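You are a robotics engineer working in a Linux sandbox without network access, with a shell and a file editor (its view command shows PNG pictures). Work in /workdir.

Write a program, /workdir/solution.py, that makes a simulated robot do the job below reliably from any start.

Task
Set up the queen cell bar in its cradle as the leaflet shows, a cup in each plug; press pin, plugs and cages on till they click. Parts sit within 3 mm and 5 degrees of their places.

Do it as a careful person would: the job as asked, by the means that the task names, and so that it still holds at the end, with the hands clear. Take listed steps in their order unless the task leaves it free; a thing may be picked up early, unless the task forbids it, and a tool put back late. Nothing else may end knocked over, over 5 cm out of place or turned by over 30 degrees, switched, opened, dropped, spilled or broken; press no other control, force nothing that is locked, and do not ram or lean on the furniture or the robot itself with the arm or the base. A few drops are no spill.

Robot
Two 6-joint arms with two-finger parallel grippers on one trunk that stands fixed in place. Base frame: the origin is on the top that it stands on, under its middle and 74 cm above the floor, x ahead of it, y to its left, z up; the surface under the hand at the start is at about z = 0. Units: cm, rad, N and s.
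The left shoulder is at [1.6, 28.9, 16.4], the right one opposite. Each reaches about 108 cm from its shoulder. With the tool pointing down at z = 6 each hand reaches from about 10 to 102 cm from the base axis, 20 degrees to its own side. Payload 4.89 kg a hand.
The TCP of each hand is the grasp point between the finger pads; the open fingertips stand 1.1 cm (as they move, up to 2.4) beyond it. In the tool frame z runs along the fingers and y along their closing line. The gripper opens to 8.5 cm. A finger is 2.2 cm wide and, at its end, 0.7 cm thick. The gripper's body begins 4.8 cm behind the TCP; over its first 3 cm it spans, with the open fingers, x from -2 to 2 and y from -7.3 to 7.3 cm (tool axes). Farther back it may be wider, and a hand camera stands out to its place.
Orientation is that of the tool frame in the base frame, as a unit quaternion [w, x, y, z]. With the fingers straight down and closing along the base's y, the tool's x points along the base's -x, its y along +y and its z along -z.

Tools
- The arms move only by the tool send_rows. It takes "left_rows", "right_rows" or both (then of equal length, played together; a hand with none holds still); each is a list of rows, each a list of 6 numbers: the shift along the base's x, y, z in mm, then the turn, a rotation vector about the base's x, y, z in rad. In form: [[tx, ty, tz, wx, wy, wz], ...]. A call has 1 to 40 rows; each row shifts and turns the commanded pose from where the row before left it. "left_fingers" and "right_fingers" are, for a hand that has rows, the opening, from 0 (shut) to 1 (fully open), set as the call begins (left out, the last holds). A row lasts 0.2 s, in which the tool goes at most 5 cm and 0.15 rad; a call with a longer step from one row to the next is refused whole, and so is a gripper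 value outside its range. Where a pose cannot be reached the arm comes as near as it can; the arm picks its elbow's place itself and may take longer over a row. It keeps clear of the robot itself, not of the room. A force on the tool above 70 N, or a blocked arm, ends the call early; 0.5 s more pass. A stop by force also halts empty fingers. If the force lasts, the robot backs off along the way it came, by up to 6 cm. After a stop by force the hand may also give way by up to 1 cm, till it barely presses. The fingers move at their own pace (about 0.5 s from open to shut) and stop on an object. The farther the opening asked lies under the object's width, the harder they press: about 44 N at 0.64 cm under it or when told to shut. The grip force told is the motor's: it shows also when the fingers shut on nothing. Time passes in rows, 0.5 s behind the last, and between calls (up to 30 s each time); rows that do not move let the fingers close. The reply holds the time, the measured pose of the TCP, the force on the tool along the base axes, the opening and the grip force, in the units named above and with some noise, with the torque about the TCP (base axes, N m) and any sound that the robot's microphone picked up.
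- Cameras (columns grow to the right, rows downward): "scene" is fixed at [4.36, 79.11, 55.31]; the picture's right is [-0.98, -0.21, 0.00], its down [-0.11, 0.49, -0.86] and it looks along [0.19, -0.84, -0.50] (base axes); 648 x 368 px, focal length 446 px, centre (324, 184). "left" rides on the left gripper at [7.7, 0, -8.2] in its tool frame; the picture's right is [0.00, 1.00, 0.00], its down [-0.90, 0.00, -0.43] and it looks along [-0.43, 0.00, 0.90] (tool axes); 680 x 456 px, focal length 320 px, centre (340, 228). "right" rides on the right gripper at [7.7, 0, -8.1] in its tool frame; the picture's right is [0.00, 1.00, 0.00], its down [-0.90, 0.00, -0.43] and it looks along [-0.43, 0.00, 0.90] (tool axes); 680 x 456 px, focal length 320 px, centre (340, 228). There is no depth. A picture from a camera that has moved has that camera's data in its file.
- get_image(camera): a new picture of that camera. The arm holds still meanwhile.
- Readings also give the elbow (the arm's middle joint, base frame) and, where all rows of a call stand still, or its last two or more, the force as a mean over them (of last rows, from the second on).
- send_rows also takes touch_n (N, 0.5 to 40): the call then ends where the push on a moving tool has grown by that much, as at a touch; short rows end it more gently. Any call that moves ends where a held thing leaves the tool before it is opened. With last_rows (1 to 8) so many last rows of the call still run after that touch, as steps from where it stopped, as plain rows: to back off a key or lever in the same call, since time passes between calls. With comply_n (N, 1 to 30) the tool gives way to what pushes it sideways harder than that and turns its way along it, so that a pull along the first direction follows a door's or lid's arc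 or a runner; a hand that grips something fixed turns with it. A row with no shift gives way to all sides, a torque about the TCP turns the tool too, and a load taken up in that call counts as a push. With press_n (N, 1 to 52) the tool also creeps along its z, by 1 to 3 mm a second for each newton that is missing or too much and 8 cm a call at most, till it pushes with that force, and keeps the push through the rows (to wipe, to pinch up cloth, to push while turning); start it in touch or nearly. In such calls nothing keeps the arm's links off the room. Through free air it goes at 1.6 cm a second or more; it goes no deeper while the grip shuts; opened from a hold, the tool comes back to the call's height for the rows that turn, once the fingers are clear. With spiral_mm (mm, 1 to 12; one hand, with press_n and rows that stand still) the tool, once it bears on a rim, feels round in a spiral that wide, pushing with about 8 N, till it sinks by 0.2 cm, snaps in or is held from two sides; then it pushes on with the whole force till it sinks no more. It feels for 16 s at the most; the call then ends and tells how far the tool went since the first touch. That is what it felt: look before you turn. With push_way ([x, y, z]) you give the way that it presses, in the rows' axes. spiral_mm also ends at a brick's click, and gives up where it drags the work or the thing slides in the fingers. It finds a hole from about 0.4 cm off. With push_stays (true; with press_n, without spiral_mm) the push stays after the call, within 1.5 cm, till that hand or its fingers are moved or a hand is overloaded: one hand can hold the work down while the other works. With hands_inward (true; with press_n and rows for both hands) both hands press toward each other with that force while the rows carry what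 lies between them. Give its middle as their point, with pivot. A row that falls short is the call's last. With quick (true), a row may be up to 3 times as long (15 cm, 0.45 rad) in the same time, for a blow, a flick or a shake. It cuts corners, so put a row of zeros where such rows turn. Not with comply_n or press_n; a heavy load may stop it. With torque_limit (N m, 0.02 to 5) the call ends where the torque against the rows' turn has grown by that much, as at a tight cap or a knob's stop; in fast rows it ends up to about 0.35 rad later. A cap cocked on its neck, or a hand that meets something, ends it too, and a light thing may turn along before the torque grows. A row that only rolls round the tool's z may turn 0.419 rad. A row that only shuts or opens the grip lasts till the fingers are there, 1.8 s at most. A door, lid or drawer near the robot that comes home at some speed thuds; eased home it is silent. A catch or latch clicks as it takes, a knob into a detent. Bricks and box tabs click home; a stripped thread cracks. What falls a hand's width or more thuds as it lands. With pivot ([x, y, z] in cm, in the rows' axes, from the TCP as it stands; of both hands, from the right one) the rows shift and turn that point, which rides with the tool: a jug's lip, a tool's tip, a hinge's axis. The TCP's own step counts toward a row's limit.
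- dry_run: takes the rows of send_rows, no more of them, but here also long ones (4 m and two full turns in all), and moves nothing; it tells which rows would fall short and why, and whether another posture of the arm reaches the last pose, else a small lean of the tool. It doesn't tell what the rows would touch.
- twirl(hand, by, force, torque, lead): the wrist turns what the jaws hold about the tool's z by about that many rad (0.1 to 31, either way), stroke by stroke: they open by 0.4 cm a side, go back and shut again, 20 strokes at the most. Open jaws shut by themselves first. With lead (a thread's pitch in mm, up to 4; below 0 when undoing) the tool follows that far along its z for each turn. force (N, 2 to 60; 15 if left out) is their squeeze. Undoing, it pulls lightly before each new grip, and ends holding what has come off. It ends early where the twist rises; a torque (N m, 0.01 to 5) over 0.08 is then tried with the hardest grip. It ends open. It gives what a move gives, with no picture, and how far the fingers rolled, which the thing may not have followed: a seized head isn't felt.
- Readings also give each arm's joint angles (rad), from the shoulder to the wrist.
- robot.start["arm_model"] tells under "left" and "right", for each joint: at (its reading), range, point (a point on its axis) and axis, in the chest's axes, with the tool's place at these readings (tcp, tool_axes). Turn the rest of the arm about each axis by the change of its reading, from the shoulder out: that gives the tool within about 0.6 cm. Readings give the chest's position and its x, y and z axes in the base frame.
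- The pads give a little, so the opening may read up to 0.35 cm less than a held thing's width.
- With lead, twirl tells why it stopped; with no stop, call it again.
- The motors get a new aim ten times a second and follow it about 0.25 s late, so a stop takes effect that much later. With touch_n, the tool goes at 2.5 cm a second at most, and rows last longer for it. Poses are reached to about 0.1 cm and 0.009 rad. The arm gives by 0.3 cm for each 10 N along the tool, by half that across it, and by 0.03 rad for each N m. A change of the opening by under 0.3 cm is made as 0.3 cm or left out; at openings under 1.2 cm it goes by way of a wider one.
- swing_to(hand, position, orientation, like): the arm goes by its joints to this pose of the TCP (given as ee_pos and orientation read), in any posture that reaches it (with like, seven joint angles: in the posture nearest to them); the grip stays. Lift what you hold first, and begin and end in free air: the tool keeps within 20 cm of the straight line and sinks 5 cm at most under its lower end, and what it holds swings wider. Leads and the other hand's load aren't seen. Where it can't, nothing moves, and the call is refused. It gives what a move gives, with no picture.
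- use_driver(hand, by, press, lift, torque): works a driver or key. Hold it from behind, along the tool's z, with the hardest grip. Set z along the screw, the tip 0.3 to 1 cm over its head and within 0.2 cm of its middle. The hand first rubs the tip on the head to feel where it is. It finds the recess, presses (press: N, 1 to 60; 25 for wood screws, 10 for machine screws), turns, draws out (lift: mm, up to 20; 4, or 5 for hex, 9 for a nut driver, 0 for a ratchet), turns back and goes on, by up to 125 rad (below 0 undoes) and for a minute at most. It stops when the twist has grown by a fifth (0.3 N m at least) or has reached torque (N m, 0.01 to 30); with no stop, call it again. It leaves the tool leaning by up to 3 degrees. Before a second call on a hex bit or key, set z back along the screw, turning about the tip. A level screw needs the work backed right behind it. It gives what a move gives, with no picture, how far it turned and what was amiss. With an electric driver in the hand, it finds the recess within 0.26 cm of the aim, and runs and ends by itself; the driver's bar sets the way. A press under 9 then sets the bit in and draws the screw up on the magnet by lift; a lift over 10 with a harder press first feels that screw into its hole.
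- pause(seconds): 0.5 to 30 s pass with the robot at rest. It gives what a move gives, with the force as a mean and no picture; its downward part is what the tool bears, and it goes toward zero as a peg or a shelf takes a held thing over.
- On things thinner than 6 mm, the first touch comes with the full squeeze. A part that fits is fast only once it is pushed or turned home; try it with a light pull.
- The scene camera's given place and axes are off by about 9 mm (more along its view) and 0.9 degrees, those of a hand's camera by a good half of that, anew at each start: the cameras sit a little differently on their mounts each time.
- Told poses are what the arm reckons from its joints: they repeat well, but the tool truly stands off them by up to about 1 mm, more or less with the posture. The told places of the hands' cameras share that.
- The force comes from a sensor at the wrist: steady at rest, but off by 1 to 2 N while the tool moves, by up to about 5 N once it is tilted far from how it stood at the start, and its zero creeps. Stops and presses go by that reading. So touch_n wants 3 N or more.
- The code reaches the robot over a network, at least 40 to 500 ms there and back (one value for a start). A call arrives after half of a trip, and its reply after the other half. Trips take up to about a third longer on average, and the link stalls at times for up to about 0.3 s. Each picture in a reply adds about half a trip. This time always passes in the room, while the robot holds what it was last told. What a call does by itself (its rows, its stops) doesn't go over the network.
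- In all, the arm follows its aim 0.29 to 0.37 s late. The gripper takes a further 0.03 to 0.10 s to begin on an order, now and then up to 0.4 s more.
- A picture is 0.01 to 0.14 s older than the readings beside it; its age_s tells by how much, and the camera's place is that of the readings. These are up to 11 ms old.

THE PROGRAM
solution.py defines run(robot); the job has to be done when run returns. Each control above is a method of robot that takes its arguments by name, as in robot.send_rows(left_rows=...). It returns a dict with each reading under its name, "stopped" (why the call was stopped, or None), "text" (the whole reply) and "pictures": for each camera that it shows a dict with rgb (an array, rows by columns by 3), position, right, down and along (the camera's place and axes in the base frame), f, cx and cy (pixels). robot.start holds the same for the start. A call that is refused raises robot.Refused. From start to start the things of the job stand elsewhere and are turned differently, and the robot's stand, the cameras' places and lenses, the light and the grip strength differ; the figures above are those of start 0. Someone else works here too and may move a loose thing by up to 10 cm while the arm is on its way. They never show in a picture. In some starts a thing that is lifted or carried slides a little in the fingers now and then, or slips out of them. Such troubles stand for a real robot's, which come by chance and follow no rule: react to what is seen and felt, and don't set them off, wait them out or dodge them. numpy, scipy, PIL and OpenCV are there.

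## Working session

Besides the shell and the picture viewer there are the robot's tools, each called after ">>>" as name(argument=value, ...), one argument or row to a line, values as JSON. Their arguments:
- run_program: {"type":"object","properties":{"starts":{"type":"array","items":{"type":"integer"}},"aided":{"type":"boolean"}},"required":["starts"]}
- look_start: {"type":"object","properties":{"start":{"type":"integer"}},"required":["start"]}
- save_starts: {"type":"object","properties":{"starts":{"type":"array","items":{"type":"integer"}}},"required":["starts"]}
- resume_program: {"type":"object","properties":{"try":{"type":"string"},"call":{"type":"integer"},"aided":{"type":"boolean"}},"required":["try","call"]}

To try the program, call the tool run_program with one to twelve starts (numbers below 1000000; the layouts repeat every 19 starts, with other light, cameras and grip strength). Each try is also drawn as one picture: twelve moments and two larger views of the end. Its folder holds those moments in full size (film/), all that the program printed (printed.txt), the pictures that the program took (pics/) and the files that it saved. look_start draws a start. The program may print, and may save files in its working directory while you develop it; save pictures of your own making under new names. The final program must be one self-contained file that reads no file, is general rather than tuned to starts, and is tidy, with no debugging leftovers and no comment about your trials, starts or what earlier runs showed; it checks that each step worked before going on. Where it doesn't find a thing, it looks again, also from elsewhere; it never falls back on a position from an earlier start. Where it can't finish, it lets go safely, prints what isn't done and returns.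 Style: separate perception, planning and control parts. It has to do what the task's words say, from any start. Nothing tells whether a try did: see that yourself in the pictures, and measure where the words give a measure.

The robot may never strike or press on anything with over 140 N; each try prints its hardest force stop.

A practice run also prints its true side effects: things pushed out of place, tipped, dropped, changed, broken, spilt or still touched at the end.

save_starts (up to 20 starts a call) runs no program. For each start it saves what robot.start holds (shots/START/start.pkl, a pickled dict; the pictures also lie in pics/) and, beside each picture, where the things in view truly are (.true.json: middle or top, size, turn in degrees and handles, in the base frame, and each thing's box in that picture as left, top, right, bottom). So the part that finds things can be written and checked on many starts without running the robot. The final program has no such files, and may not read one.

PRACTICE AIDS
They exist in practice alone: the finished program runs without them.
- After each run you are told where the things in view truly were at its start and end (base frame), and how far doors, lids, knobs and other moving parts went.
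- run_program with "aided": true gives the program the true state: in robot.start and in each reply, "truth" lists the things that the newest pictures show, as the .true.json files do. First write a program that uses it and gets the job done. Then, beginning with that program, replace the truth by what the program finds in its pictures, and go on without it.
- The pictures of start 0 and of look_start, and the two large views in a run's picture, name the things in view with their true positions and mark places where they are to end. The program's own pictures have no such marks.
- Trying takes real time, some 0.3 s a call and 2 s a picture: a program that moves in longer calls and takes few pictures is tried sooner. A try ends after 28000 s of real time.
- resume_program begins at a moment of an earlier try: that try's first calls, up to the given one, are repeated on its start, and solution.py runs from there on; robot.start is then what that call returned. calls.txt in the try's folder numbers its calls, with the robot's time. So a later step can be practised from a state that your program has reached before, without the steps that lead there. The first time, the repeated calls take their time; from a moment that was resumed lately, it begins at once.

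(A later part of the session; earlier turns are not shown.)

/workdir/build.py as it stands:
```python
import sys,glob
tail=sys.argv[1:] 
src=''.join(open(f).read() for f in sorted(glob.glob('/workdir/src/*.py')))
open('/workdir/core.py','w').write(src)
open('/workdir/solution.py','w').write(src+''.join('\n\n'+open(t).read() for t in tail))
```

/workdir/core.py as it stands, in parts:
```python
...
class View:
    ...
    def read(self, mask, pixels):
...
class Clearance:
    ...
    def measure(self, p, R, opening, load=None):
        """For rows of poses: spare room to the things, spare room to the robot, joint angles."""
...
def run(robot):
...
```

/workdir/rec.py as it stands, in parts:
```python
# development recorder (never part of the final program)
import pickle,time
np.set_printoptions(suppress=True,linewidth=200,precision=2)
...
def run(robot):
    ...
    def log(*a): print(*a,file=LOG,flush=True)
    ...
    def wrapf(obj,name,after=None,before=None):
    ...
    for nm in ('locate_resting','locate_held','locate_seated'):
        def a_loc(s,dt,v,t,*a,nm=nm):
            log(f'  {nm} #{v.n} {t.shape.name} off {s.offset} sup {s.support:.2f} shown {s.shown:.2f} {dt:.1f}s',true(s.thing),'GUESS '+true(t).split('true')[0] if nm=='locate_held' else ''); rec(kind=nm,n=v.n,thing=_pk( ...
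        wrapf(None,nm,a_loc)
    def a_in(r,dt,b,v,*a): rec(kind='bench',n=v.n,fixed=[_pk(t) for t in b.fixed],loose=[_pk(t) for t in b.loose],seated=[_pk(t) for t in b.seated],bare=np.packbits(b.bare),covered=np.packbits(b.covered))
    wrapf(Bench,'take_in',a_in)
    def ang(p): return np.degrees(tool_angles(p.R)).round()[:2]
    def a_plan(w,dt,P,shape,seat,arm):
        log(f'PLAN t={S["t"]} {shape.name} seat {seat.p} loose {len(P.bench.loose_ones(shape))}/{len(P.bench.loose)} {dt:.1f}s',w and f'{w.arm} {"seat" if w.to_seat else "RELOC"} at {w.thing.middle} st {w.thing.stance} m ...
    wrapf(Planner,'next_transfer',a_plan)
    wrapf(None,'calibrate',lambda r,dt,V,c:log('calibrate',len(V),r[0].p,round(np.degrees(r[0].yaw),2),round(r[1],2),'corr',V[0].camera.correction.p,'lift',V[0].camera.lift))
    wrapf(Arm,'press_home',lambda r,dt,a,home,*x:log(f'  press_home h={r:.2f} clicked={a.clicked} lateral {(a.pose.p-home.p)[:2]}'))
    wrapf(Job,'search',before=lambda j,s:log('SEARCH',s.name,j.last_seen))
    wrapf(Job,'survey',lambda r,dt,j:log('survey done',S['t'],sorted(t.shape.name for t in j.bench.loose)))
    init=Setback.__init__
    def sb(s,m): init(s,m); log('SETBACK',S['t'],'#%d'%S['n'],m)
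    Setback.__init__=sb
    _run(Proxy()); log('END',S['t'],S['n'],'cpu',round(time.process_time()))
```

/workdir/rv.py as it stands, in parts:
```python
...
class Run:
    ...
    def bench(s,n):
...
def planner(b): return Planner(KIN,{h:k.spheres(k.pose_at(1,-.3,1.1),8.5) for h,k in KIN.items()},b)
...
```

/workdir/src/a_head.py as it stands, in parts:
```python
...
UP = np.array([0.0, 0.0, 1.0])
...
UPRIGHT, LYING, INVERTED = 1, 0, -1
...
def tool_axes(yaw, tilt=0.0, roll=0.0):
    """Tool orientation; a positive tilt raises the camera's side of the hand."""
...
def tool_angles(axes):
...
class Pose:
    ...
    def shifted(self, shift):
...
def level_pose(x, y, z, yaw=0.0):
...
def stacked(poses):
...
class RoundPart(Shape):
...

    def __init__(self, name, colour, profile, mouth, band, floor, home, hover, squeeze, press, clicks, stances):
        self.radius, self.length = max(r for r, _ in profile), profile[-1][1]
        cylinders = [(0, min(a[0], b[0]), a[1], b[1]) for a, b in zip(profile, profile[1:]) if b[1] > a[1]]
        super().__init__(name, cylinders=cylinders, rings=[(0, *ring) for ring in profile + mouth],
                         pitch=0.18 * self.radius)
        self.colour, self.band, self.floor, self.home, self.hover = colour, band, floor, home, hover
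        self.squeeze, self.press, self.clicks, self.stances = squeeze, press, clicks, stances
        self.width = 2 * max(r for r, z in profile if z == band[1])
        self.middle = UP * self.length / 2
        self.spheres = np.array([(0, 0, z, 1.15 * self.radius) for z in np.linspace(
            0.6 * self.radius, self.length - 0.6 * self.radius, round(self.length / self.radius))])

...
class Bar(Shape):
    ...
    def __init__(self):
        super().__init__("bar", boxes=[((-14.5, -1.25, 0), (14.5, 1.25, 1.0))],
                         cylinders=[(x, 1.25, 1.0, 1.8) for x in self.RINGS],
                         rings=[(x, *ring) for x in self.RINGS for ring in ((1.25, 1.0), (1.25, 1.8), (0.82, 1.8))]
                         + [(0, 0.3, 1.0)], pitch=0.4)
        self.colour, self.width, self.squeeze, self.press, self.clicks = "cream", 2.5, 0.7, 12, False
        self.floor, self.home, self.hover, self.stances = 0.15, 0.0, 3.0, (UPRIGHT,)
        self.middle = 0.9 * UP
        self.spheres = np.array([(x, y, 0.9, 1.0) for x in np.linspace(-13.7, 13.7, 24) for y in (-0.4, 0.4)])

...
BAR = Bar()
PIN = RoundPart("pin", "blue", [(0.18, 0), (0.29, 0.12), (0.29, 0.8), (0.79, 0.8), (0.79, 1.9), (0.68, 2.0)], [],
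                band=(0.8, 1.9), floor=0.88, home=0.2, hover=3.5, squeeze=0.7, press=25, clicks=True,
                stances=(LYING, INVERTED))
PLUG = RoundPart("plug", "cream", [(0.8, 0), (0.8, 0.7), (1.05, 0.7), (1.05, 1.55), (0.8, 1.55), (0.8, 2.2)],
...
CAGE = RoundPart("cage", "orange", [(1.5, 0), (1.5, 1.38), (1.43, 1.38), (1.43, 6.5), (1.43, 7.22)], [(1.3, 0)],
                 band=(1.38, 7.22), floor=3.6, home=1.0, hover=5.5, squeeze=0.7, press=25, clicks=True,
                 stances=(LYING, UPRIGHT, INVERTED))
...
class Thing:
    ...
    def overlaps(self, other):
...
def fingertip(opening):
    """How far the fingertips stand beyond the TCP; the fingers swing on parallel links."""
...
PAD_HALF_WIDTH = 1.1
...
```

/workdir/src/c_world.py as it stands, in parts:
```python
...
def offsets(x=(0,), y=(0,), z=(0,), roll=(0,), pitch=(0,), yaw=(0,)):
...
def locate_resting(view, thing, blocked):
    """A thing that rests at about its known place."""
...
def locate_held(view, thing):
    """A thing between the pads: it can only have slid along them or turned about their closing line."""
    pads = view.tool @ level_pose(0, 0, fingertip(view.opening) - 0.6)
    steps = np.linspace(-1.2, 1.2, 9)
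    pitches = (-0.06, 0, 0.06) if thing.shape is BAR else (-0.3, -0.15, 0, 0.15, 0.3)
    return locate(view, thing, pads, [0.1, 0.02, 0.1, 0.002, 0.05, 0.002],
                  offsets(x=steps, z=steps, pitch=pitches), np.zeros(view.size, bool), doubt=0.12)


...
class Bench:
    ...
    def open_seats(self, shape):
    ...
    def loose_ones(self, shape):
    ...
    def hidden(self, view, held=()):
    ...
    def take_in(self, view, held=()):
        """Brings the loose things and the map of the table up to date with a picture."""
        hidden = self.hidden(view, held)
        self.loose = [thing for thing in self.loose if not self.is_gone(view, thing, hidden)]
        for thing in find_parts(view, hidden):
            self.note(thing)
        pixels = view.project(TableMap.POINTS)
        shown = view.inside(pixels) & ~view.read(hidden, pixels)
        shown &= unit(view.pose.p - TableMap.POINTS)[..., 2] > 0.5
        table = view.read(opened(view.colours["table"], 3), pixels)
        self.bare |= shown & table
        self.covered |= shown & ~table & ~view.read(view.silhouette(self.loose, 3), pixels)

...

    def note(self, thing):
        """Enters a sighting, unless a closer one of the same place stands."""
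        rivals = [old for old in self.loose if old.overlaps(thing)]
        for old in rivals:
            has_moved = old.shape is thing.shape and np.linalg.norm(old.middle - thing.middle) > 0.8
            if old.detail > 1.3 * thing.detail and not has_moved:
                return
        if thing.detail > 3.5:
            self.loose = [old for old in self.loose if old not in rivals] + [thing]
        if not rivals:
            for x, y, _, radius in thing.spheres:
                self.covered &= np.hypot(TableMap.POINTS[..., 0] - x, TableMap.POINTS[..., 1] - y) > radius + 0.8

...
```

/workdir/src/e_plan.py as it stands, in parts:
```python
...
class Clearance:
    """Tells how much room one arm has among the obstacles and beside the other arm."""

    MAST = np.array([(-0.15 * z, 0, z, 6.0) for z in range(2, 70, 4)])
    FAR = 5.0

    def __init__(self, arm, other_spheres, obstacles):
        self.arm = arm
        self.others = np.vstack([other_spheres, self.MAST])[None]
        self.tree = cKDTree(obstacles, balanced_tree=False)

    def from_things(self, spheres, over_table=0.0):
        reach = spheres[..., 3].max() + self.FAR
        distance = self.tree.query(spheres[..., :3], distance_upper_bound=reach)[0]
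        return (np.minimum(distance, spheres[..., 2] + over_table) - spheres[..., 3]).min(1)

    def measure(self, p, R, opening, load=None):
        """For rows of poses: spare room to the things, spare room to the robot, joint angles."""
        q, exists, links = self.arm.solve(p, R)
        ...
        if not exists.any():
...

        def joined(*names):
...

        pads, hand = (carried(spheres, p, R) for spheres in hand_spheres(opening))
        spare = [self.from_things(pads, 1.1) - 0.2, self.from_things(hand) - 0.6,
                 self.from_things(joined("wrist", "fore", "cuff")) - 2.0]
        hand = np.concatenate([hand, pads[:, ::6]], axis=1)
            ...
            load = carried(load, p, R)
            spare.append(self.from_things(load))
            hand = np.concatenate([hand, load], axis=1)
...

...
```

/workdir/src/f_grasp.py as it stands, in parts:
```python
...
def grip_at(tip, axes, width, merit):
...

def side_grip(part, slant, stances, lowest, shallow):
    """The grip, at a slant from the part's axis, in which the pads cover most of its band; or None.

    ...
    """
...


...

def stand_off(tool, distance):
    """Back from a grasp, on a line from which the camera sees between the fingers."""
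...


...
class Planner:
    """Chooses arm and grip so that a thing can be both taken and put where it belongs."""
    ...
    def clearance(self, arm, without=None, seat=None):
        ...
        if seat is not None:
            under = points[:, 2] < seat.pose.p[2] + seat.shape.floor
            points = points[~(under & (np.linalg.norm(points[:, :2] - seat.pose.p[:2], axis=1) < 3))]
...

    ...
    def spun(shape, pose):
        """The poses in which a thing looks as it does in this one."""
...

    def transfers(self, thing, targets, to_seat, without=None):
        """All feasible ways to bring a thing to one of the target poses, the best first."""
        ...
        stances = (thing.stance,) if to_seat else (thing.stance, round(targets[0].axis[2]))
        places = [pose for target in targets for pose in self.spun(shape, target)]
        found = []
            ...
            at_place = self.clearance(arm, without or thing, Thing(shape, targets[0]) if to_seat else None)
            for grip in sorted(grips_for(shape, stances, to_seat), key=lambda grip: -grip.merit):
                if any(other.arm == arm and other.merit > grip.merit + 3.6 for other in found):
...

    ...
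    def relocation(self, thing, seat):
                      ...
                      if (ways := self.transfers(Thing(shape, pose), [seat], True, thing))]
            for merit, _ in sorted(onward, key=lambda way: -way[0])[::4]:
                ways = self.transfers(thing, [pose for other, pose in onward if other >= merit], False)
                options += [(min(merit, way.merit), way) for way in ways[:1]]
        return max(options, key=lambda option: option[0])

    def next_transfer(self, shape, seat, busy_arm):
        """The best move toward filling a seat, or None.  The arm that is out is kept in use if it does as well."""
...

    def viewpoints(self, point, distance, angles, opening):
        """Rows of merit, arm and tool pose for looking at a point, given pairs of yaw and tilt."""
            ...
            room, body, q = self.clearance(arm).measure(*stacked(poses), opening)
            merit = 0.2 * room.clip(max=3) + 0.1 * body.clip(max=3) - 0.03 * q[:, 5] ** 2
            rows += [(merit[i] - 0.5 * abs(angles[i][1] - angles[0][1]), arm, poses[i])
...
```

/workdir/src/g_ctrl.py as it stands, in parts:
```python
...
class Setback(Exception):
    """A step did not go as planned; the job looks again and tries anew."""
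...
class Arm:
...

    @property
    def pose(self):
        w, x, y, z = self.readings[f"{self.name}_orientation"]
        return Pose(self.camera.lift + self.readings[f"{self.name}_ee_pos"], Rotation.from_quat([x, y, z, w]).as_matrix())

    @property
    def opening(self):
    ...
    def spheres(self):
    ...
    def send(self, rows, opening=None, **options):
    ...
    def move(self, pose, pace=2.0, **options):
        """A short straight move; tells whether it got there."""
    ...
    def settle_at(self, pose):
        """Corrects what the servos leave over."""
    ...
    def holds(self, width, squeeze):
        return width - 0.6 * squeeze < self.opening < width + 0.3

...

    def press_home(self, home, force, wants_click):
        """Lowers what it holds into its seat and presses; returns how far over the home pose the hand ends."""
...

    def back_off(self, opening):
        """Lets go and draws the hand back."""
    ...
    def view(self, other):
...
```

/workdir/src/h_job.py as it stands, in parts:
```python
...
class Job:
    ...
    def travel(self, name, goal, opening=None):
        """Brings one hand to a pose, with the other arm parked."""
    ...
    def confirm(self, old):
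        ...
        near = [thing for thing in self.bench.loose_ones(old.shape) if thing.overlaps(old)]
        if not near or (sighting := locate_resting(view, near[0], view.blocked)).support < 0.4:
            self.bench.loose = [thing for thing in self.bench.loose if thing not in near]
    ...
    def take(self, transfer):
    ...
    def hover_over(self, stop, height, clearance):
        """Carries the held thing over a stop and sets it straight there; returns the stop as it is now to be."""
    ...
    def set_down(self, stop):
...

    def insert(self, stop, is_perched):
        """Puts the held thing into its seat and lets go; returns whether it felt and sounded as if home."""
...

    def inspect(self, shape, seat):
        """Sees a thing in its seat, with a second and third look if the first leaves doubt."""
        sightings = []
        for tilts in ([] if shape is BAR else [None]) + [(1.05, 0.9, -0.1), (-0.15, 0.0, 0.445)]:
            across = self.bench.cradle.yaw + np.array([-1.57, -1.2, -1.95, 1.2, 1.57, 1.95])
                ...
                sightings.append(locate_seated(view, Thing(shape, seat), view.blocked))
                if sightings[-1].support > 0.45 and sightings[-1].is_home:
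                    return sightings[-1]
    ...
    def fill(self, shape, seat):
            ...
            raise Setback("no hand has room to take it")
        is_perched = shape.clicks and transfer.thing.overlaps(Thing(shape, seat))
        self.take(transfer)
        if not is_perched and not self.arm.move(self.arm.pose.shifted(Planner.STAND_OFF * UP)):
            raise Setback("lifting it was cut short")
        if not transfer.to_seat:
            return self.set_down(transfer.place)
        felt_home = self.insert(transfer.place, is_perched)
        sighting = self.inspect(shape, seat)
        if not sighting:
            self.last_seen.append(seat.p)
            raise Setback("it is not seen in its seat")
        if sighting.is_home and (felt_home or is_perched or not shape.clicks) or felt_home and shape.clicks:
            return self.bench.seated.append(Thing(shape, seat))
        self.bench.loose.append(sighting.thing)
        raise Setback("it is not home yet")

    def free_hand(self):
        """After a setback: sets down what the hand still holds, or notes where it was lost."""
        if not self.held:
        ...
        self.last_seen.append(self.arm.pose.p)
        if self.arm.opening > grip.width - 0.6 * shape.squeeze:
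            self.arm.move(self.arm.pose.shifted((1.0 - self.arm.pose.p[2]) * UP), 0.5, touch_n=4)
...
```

View /workdir/v/m.jpg

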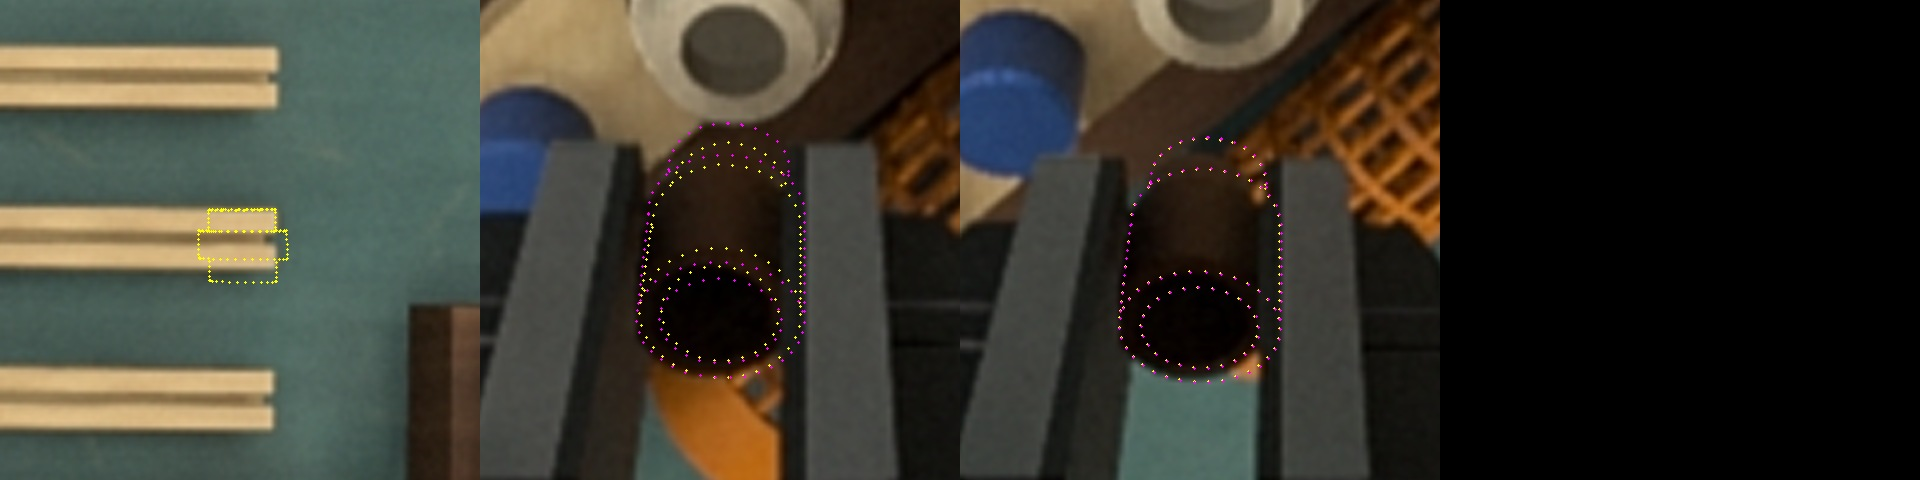

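```bash
cd /workdir; python - <<'E'
def sub(p,*pairs):
    s=open(p).read()
    for a,b in pairs:
        assert s.count(a)==1,(p,a,s.count(a))
        s=s.replace(a,b)
    open(p,'w').write(s)
open('ed.py','w').write('''def sub(p,*pairs):
    p='/workdir/'+p; s=open(p).read()
    for a,b in pairs:
        if isinstance(a,tuple):
            assert s.count(a[0])==1,(p,a[0],s.count(a[0])); i=s.index(a[0]); j=s.index(a[1],i+1) if a[1] else len(s); s=s[:i]+b+s[j:]
        else:
            assert s.count(a)==1,(p,a,s.count(a)); s=s.replace(a,b)
    open(p,'w').write(s)
''')
from ed import sub
sub('src/a_head.py',
 ("""first.
    \"\"\"

    def __init__(self, name, colour, profile, mouth, band, floor, home, hover, squeeze, press, clicks, stances):""",
  """first.
    short: how far over home the fingers leave it, to be pressed on from above.
    \"\"\"

    def __init__(self, name, colour, profile, mouth, band, floor, home, hover, squeeze, press, clicks, stances, short=0.0):"""),
 ("self.squeeze, self.press, self.clicks, self.stances = squeeze, press, clicks, stances","self.squeeze, self.press, self.clicks, self.stances, self.short = squeeze, press, clicks, stances, short"),
 ("self.floor, self.home, self.hover, self.stances = 0.15, 0.0, 3.0, (UPRIGHT,)","self.floor, self.home, self.hover, self.stances, self.short = 0.15, 0.0, 3.0, (UPRIGHT,), 0.0"),
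 ("floor=0.88, home=0.2, hover=3.5, squeeze=0.7, press=25, clicks=True,\n                stances=(LYING, INVERTED))","floor=0.45, home=0.2, hover=3.0, squeeze=1.58, press=12, clicks=True,\n                stances=(LYING, INVERTED), short=0.45)"),
)
sub('src/f_grasp.py',
 (("def side_grip(","def stand_off"),'''def side_grips(part, slant, stances, lowest, shallow, cramped):
    """Grips at a slant from the part's axis: the one whose pads cover most of its band, or if cramped those round it.

    The pads stay over the part's z = lowest, and shallow cm over the table in each of the stances.
    """
    axes = tool_axes(0, slant)
    tips = np.array(offsets(x=np.arange(-1.5, 1.5, 0.03), z=np.arange(-1, part.length + 1, 0.04)))[:, :3]
    pad = tips[:, None] + [x * axes[:, 0] - z * axes[:, 2] for x in (-PAD_HALF_WIDTH, PAD_HALF_WIDTH) for z in (0, 3)]
    over_table = {UPRIGHT: pad[..., 2], INVERTED: part.length - pad[..., 2],
                  LYING: part.radius + (1 if slant >= 0 else -1) * pad[..., 0]}
    allowed = np.all([over_table[stance].min(1) >= shallow for stance in stances], axis=0) & (pad[..., 2].min(1) >= lowest)
    band = (np.arange(*part.band, 0.05)[:, None] * UP - tips[allowed, None]) @ axes
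    depth = np.minimum(PAD_HALF_WIDTH - np.abs(band[..., 0]), np.minimum(-band[..., 2], 3 + band[..., 2]))
    covered = 0.05 * ((depth + 0.1) / 0.4).clip(0, 1).sum(1)
    tips, covered = tips[allowed][covered > 0.3], covered[covered > 0.3]
    if not len(tips):
        return []
    off_middle = np.linalg.norm(tips - 0.8 * axes[:, 2] - max(lowest + 1.4, part.length / 2) * UP, axis=1)
    chosen = [(covered.clip(max=1.8) - 0.02 * off_middle).argmax()]
    if cramped:
        ways = [np.array([np.cos(a), 0, np.sin(a)]) for a in np.arange(8) * np.pi / 4]
        aims = [tips[chosen[0]] + reach * part.length * way for way in ways for reach in (0.25, 0.5)]
        for aim in aims:
            nearest = np.linalg.norm(tips - aim, axis=1).argmin()
            if np.linalg.norm(tips[chosen] - tips[nearest], axis=1).min() > 0.15 * part.length:
                chosen.append(nearest)
    return [grip_at(tips[i], axes, part.width, 0.7 * np.log(min(covered[i], 1.5))) for i in chosen[cramped:]]


@functools.cache
def grips_for(shape, stances, to_seat, cramped):
    """The grips in which a thing can be taken from, and set down in, the given stances."""
    if shape is BAR:
        return [grip_at((x, 0, BAR.floor + 0.4 * cramped + PAD_HALF_WIDTH * abs(np.sin(tilt))), tool_axes(0, tilt),
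                        BAR.width, -0.08 * abs(x) - 1.5 * abs(tilt))
                for x in (0, 3.5, -3.5, 6.5, -6.5, 9.5, -9.5) for tilt in (0, 0.3, -0.3, 0.6, -0.6)]
    grips = []
    for degrees, shallow in itertools.product([*range(-165, 181, 15), 55, 65, 70], (0.1, 1.15)):
        leans = [{UPRIGHT: abs(degrees), LYING: abs(90 - abs(degrees)), INVERTED: 180 - abs(degrees)}[stance]
                 for stance in stances + (UPRIGHT,) * to_seat]
        if max(leans) <= 75 and (shallow < 1 or shape is CAGE and LYING in stances):
            for grip in side_grips(shape, np.radians(degrees), stances, shape.floor if to_seat else -np.inf, shallow, cramped):
                grip.merit -= 0.3 * np.sum(np.radians(leans) ** 2) + 0.3 * (degrees < 0) * to_seat + 0.3 * (shallow > 1)
                grips.append(grip)
    if set(stances) == {LYING} and not to_seat:
        for side, height in itertools.product((1, -1), (0.15, shape.radius - 0.3)):
            axes = np.column_stack([(0, side, 0), (0, 0, side), (1, 0, 0)])
            grips.append(grip_at((shape.radius - height, 0, shape.length / 2), axes, shape.length, -1.0 - height / 3))
    return grips


'''),
 ("def transfers(self, thing, targets, to_seat, without=None):","def transfers(self, thing, targets, to_seat, without=None, cramped=False):"),
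 ("places = [pose for target in targets for pose in self.spun(shape, target)]","places = [pose.shifted(to_seat * shape.short * UP) for target in targets for pose in self.spun(shape, target)]"),
 ("grips_for(shape, stances, to_seat), key","grips_for(shape, stances, to_seat, cramped), key"),
 ("""                ways = self.transfers(thing, [pose for other, pose in onward if other >= merit], False)
""","""                spots = [pose for other, pose in onward if other >= merit]
                ways = self.transfers(thing, spots, False)
                if not ways or ways[0].merit < self.GOOD_MERIT:
                    ways += self.transfers(thing, spots, False, cramped=True)
"""),
 ("options += [(min(merit, way.merit), way) for way in ways[:1]]","options += [(min(merit, way.merit), way) for way in ways]"),
 ("under = points[:, 2] < seat.pose.p[2] + seat.shape.floor","under = points[:, 2] < seat.pose.p[2] + seat.shape.short + seat.shape.floor"),
)
sub('src/g_ctrl.py',
 (("    def press_home(","    def back_off"),'''    def press_home(self, home, shape):
        """Lowers what it holds into its seat and presses; returns how far over the home pose the hand ends."""
        def height():
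            return self.pose.p[2] - home.p[2]

        self.clicked, width = False, self.opening
        entry = home.shifted(1.15 * UP)
        if height() > 1.2:
            if not self.move(entry, 0.5, touch_n=4) and height() > 1.9:
                return height()
            if height() < 1.3:
                self.settle_at(entry)
        self.move(home.shifted((shape.short - 0.2) * UP), 0.15, touch_n=4)
        for share, spiral in ((1.0, 3), (1.0, 0), (1.3, 5), (1.3, 0)):
            is_in = self.clicked if shape.clicks and not shape.short else height() < shape.short + 0.1
            if is_in or self.opening < width - 0.25:
                break
            press, touch = {"press_n": share * shape.press, "push_way": [0, 0, -1]}, self.pose
            if spiral and height() > 0.35:
                self.send([self.STILL] * 3, spiral_mm=spiral, **press)
                if not self.clicked and touch.p[2] - self.pose.p[2] < 0.2:
                    self.move(touch)
            elif not spiral and height() < 1.0:
                self.send([self.STILL] * 7, **press)
        return height()

    def press_on(self, home, forces):
        """Presses on a thing with the shut fingertips till it clicks; returns how far over the home pose they end."""
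        self.clicked = False
        self.move(home.shifted(1.5 * UP), 1.0, touch_n=4)
        self.move(home.shifted(-0.3 * UP), 0.2, touch_n=4)
        for force in forces:
            if not self.clicked and self.pose.p[2] - home.p[2] < 0.75:
                self.send([self.STILL] * 7, press_n=force, push_way=[0, 0, -1])
        height = self.pose.p[2] - home.p[2]
        self.move(home.shifted(Planner.STAND_OFF * UP))
        return height

'''),
 ("return width - 0.6 * squeeze < self.opening < width + 0.3","return width - min(0.45, 0.6 * squeeze) < self.opening < width + 0.3"),
)
sub('src/h_job.py',
 (("    def insert(","    def inspect"),'''    def insert(self, stop, seat):
        """Puts the held thing into its seat and lets go; returns whether it clicked."""
        shape = self.held[0]
        clearance = self.planner.clearance(self.arm.name, seat=Thing(shape, seat))
        for _ in range(3):
            stop = self.hover_over(stop, shape.hover, clearance)
            home = (stop.pose @ self.held[1].tool).shifted(-shape.short * UP)
            height = self.arm.press_home(home, shape)
            if not self.arm.holds(self.held[1].width, shape.squeeze):
                raise Setback("it left the fingers")
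            if self.arm.clicked or height < 0.55:
                self.arm.back_off(stop.opening)
                self.held = None
                return self.arm.clicked
            self.arm.move(self.arm.pose.shifted((shape.hover - height) * UP), 1.0)
        self.planner.shunned.append(home)
        raise Setback("it did not find its seat")

    def press_on(self, shape, seat):
        """Presses a part that stands in its seat the rest of the way; returns whether it is home."""
        for name, home in self.planner.pressing_poses(Thing(shape, seat), self.arm.name):
            with contextlib.suppress(Setback):
                self.travel(name, home.shifted(Planner.STAND_OFF * UP), 0.0)
                height = self.arm.press_on(home, (25, 34, 42) if shape.clicks else (shape.press,))
                return self.arm.clicked or height < 0.12
        return False

'''),
 (("        is_perched = shape.clicks","    def free_hand"),'''        self.take(transfer)
        if not self.arm.move(self.arm.pose.shifted(Planner.STAND_OFF * UP)):
            raise Setback("lifting it was cut short")
        if not transfer.to_seat:
            return self.set_down(transfer.place)
        clicked = self.insert(transfer.place, seat)
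        sighting = self.inspect(shape, seat)
        if not sighting:
            self.last_seen.append(seat.p)
            raise Setback("it is not seen in its seat")
        is_home = clicked if shape.clicks else sighting.is_home
        if not is_home and (shape is BAR or not self.press_on(shape, seat)):
            self.bench.loose.append(sighting.thing)
            raise Setback("it is not home yet")
        self.bench.seated.append(Thing(shape, seat))

'''),
 ("for tilts in ([] if shape is BAR else [None]) + [(1.05, 0.9, -0.1), (-0.15, 0.0, 0.445)]:","for tilts in ([] if shape is BAR else [None]) + [(1.05, 0.9, -0.1), (-0.15, 0.0, 0.445)]:"),
 ("if sightings[-1].support > 0.45 and sightings[-1].is_home:","if sightings[-1].support > 0.45 and (sightings[-1].is_home or shape.clicks):"),
 ("self.arm.opening > grip.width - 0.6 * shape.squeeze:","self.arm.opening > grip.width - min(0.45, 0.6 * shape.squeeze):"),
 ("view.blocked)).support < 0.4:","view.blocked)).support < (0.4 if near[0].is_usual else 0.55):"),
)
sub('src/a_head.py',("""    @property
    def middle(self):""","""    @property
    def is_usual(self):
        return self.stance == self.shape.stances[0]

    @property
    def middle(self):"""))
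sub('src/f_grasp.py',
 ("    def viewpoints(",'''    def pressing_poses(self, thing, busy_arm):
        """Pairs of arm and tool pose at which the shut fingertips lie on a seated part's top, the best first."""
        tip = thing.pose.p + (thing.shape.length + fingertip(0)) * UP
        poses = [Pose(tip, tool_axes(yaw)) for yaw in np.arange(12) * np.pi / 6]
        rows = []
        for arm in self.models:
            room, body, q = self.clearance(arm).measure(*stacked(poses), 0.0)
            merit = room.clip(max=1) + 0.1 * body.clip(max=3) - 0.03 * q[:, 5] ** 2 + 0.5 * (arm == busy_arm)
            rows += [(merit[i], arm, poses[i]) for i in np.flatnonzero((room > self.LEAST_ROOM) & (body > 0))]
        return [row[1:] for row in sorted(rows, key=lambda row: -row[0])[:4]]

    def viewpoints('''))
sub('src/c_world.py',
 ("            self.note(thing)\n        pixels","            self.note(self.likeliest(view, thing, hidden))\n        pixels"),
 ("    def note(self, thing):",'''    def likeliest(self, view, thing, hidden):
        """A new find, unless the pose known from earlier pictures explains this one about as well."""
        known = [locate_resting(view, old, hidden) for old in self.loose_ones(thing.shape)
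                 if old.overlaps(thing) and old.detail > 0]
        if known and known[0].support > locate_resting(view, thing, hidden).support - 0.06:
            return known[0].thing
        return thing

    def note(self, thing):'''),
 ("doubt=0.12)","doubt=0.2)"))
sub('rec.py',("lambda r,dt,a,home,*x:log(f'  press_home h","lambda r,dt,a,home,*x:log(f'  press_home {x[0].name} h"),
 ("    wrapf(Job,'search'","    wrapf(Arm,'press_on',lambda r,dt,a,home,*x:log(f'  press_on h={r:.2f} clicked={a.clicked}'))\n    wrapf(Job,'search'"),
 ("        def a_loc(s,dt,v,t,*a,nm=nm):\n","        def a_loc(s,dt,v,t,*a,nm=nm):\n            if sys._getframe(2).f_code.co_name in ('likeliest','<listcomp>'): return\n"),
 ("import pickle,time","import pickle,time,sys"))
E
python build.py; cat > t9.py <<'E'
from rv import *
for r,n in (('017_start6',23),('017_start9',21),('017_start7',22),('017_start1',21),('017_start3',22),('017_start5',22)):
    R=Run(r); b=R.bench(n); P=planner(b); b.seated=[Thing(BAR,b.cradle@level_pose(0,0,2.6))]; b.loose=[t for t in b.loose if t.shape is not BAR]
    t=time.time(); w=P.next_transfer(PIN,b.open_seats(PIN)[0],'left'); ang=lambda p:np.degrees(tool_angles(p.R)).round()[:2]
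    print(r,round(time.time()-t,1),w and f'{w.arm} {w.to_seat} m={w.merit:.2f} g={w.grip.merit:.2f} w={w.grip.width} pick {ang(w.pick.pose@w.grip.tool)} {w.pick.merit:.2f} o={w.pick.opening:.1f} place {ang(w.place.pose@w.grip.tool)} {w.place.merit:.2f}',len(P.pressing_poses(Thing(PIN,b.open_seats(PIN)[0]),'left')))
R=Run('017_start9'); b=R.bench(21); v=R.view(22); old=b.loose_ones(PIN)[0]; new=R.bench(22).loose_ones(PIN)[0]
for t in (old,new): s=locate_resting(v,t,b.hidden(v)); print(t.middle,t.pose.axis,s.thing.middle,s.support)
E
python t9.py
```

```text
017_start6 56.7 left False m=2.43 g=-0.38 w=1.58 pick [-18.   0.] 0.86 o=2.9 place [-45.  -0.] 1.95 4
017_start9 1.1 left True m=1.47 g=-1.00 w=1.58 pick [-151.  -45.] 0.83 o=2.9 place [-90.  45.] 1.64 4
017_start7 0.9 right True m=2.48 g=-1.06 w=1.58 pick [-88.  60.] 1.76 o=2.9 place [ 90. -30.] 1.78 4
017_start1 29.8 right False m=2.75 g=-0.65 w=1.58 pick [-71.  60.] 1.49 o=2.9 place [45. 60.] 1.90 4
017_start3 1.1 left True m=1.21 g=-0.79 w=1.58 pick [174. -25.] 1.06 o=2.9 place [-75.  65.] 0.94 4
017_start5 21.7 right False m=3.30 g=-0.16 w=1.58 pick [108.  30.] 1.54 o=2.9 place [45. 30.] 1.92 4
[ 42.629 -13.761   0.79 ] [0.874 0.486 0.   ] [ 42.689 -13.745   0.79 ] 0.7602920097155025
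[ 43.297 -13.412   0.79 ] [-0.877 -0.481  0.   ] [ 43.299 -13.412   0.79 ] 0.5032595569303612
```

```bash
cd /workdir; cat > t10.py <<'E'
from rv import *
import cProfile,pstats
R=Run('017_start6'); b=R.bench(23); P=planner(b); b.seated=[Thing(BAR,b.cradle@level_pose(0,0,2.6))]; b.loose=[t for t in b.loose if t.shape is not BAR]
cProfile.run("P.next_transfer(PIN,b.open_seats(PIN)[0],'left')",'/tmp/p'); pstats.Stats('/tmp/p').sort_stats('cumtime').print_stats(16)
E
python t10.py | tail -22 | cut -c1-150
```

```text
   Ordered by: cumulative time
   List reduced from 202 to 16 due to restriction <16>

   ncalls  tottime  percall  cumtime  percall filename:lineno(function)
        1    0.000    0.000   61.969   61.969 {built-in method builtins.exec}
        1    0.000    0.000   61.969   61.969 <string>:1(<module>)
        1    0.001    0.001   61.969   61.969 /workdir/core.py:1360(next_transfer)
       37    0.078    0.002   61.911    1.673 /workdir/core.py:1312(transfers)
        1    0.014    0.014   61.691   61.691 /workdir/core.py:1346(relocation)
     3514    0.424    0.000   59.053    0.017 /workdir/core.py:1280(best_stop)
     8305    0.770    0.000   58.097    0.007 /workdir/core.py:1059(measure)
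    24261   40.542    0.002   41.418    0.002 /workdir/core.py:1054(from_things)
    32348    5.716    0.000    7.152    0.000 /workdir/core.py:1015(gap_between)
     8305    1.230    0.000    6.326    0.001 /workdir/core.py:958(solve)
    74745    0.466    0.000    3.000    0.000 /workdir/core.py:983(capsule)
      148    0.060    0.000    1.793    0.012 /workdir/core.py:1267(clearance)
   366040    1.784    0.000    1.784    0.000 {method 'reduce' of 'numpy.ufunc' objects}
```

```bash
cd /workdir; python - <<'E'
from ed import sub
sub('src/e_plan.py',("FAR = 5.0","FAR = 1.6"),
 (("    def from_things(","    def measure"),'''    def from_things(self, spheres, margin, over_table=0.0):
        distance = self.tree.query(spheres[..., :3], distance_upper_bound=spheres[..., 3].max() + margin + self.FAR)[0]
        return (np.minimum(distance, spheres[..., 2] + over_table) - spheres[..., 3]).min(1) - margin

'''),
 ("""[self.from_things(pads, 1.1) - 0.2, self.from_things(hand) - 0.6,
                 self.from_things(joined("wrist", "fore", "cuff")) - 2.0]""","""[self.from_things(pads, 0.2, 1.1), self.from_things(hand[:, hand[0, :, 3] < 3], 0.6),
                 self.from_things(hand[:, hand[0, :, 3] >= 3], 0.6),
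                 self.from_things(joined("wrist", "fore"), 2.0), self.from_things(links["cuff"], 2.0)]"""),
 ("self.from_things(load))","self.from_things(load, 0.0))"),
 ("cKDTree(obstacles, balanced_tree=False)","cKDTree(obstacles, leafsize=32, balanced_tree=False)"))
sub('src/f_grasp.py',("merit = 0.2 * room.clip(max=3) +","merit = 0.4 * room +"),
 ("for merit, _ in sorted(onward, key=lambda way: -way[0])[::4]:","for merit, _ in sorted(onward, key=lambda way: -way[0])[1 % max(1, len(onward))::10]:"))
sub('src/f_grasp.py',(("            for merit, _ in sorted(onward","        return max(options"),'''            merits = sorted((merit for merit, _ in onward), reverse=True)
            for merit in merits[:1] + merits[5::9]:
                spots = [pose for other, pose in onward if other >= merit]
                for cramped in (False, True):
                    if max(option[0] for option in options) < (self.GOOD_MERIT if cramped else merit - 0.3):
                        options += [(min(merit, way.merit), way) for way in self.transfers(thing, spots, False, None, cramped)]
'''))
E
python build.py; python t9.py
```

```text
017_start6 16.5 left False m=2.27 g=-0.38 w=1.58 pick [-18.   0.] 0.86 o=2.9 place [-135.   -0.] 1.79 4
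017_start9 0.6 left True m=1.47 g=-1.00 w=1.58 pick [-151.  -45.] 0.83 o=2.9 place [-90.  45.] 1.64 4
017_start7 0.4 right True m=2.48 g=-1.06 w=1.58 pick [-88.  60.] 1.76 o=2.9 place [ 90. -30.] 1.78 4
017_start1 16.1 right False m=0.35 g=-1.42 w=1.58 pick [-71.  60.] 1.54 o=2.9 place [45. 60.] 0.24 4
017_start3 0.6 left True m=1.21 g=-0.79 w=1.58 pick [174. -25.] 1.06 o=2.9 place [-75.  65.] 0.94 4
017_start5 11.6 left False m=2.08 g=-0.85 w=1.58 pick [-72. -15.] 1.51 o=2.9 place [-90. -15.] 1.42 4
[ 42.629 -13.761   0.79 ] [0.874 0.486 0.   ] [ 42.689 -13.745   0.79 ] 0.7602920097155025
[ 43.297 -13.412   0.79 ] [-0.877 -0.481  0.   ] [ 43.299 -13.412   0.79 ] 0.5032595569303612
```

```bash
cd /workdir; python - <<'E'
from ed import sub
sub('src/f_grasp.py',(("            for merit in merits[:1]","        return max(options"),'''            for cramped, merit in itertools.product((False, True), merits[:1] + merits[::-7][::-1]):
                if max(option[0] for option in options) < min(merit - 0.2, self.GOOD_MERIT if cramped else np.inf):
                    ways = self.transfers(thing, [pose for other, pose in onward if other >= merit], False, None, cramped)
                    options += [(min(merit, way.merit), way) for way in ways]
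'''))
E
python build.py; python t9.py; python build.py rec.py
```

```text
017_start6 17.8 left False m=2.27 g=-0.38 w=1.58 pick [-18.   0.] 0.86 o=2.9 place [-135.   -0.] 1.79 4
017_start9 0.6 left True m=1.47 g=-1.00 w=1.58 pick [-151.  -45.] 0.83 o=2.9 place [-90.  45.] 1.64 4
017_start7 0.4 right True m=2.48 g=-1.06 w=1.58 pick [-88.  60.] 1.76 o=2.9 place [ 90. -30.] 1.78 4
017_start1 14.6 right False m=2.75 g=-0.65 w=1.58 pick [-71.  60.] 1.49 o=2.9 place [45. 60.] 1.90 4
017_start3 0.6 left True m=1.21 g=-0.79 w=1.58 pick [174. -25.] 1.06 o=2.9 place [-75.  65.] 0.94 4
017_start5 11.0 right False m=2.74 g=-0.16 w=1.58 pick [108.  30.] 1.54 o=2.9 place [180.  30.] 1.37 4
[ 42.629 -13.761   0.79 ] [0.874 0.486 0.   ] [ 42.689 -13.745   0.79 ] 0.7602920097155025
[ 43.297 -13.412   0.79 ] [-0.877 -0.481  0.   ] [ 43.299 -13.412   0.79 ] 0.5032595569303612
```

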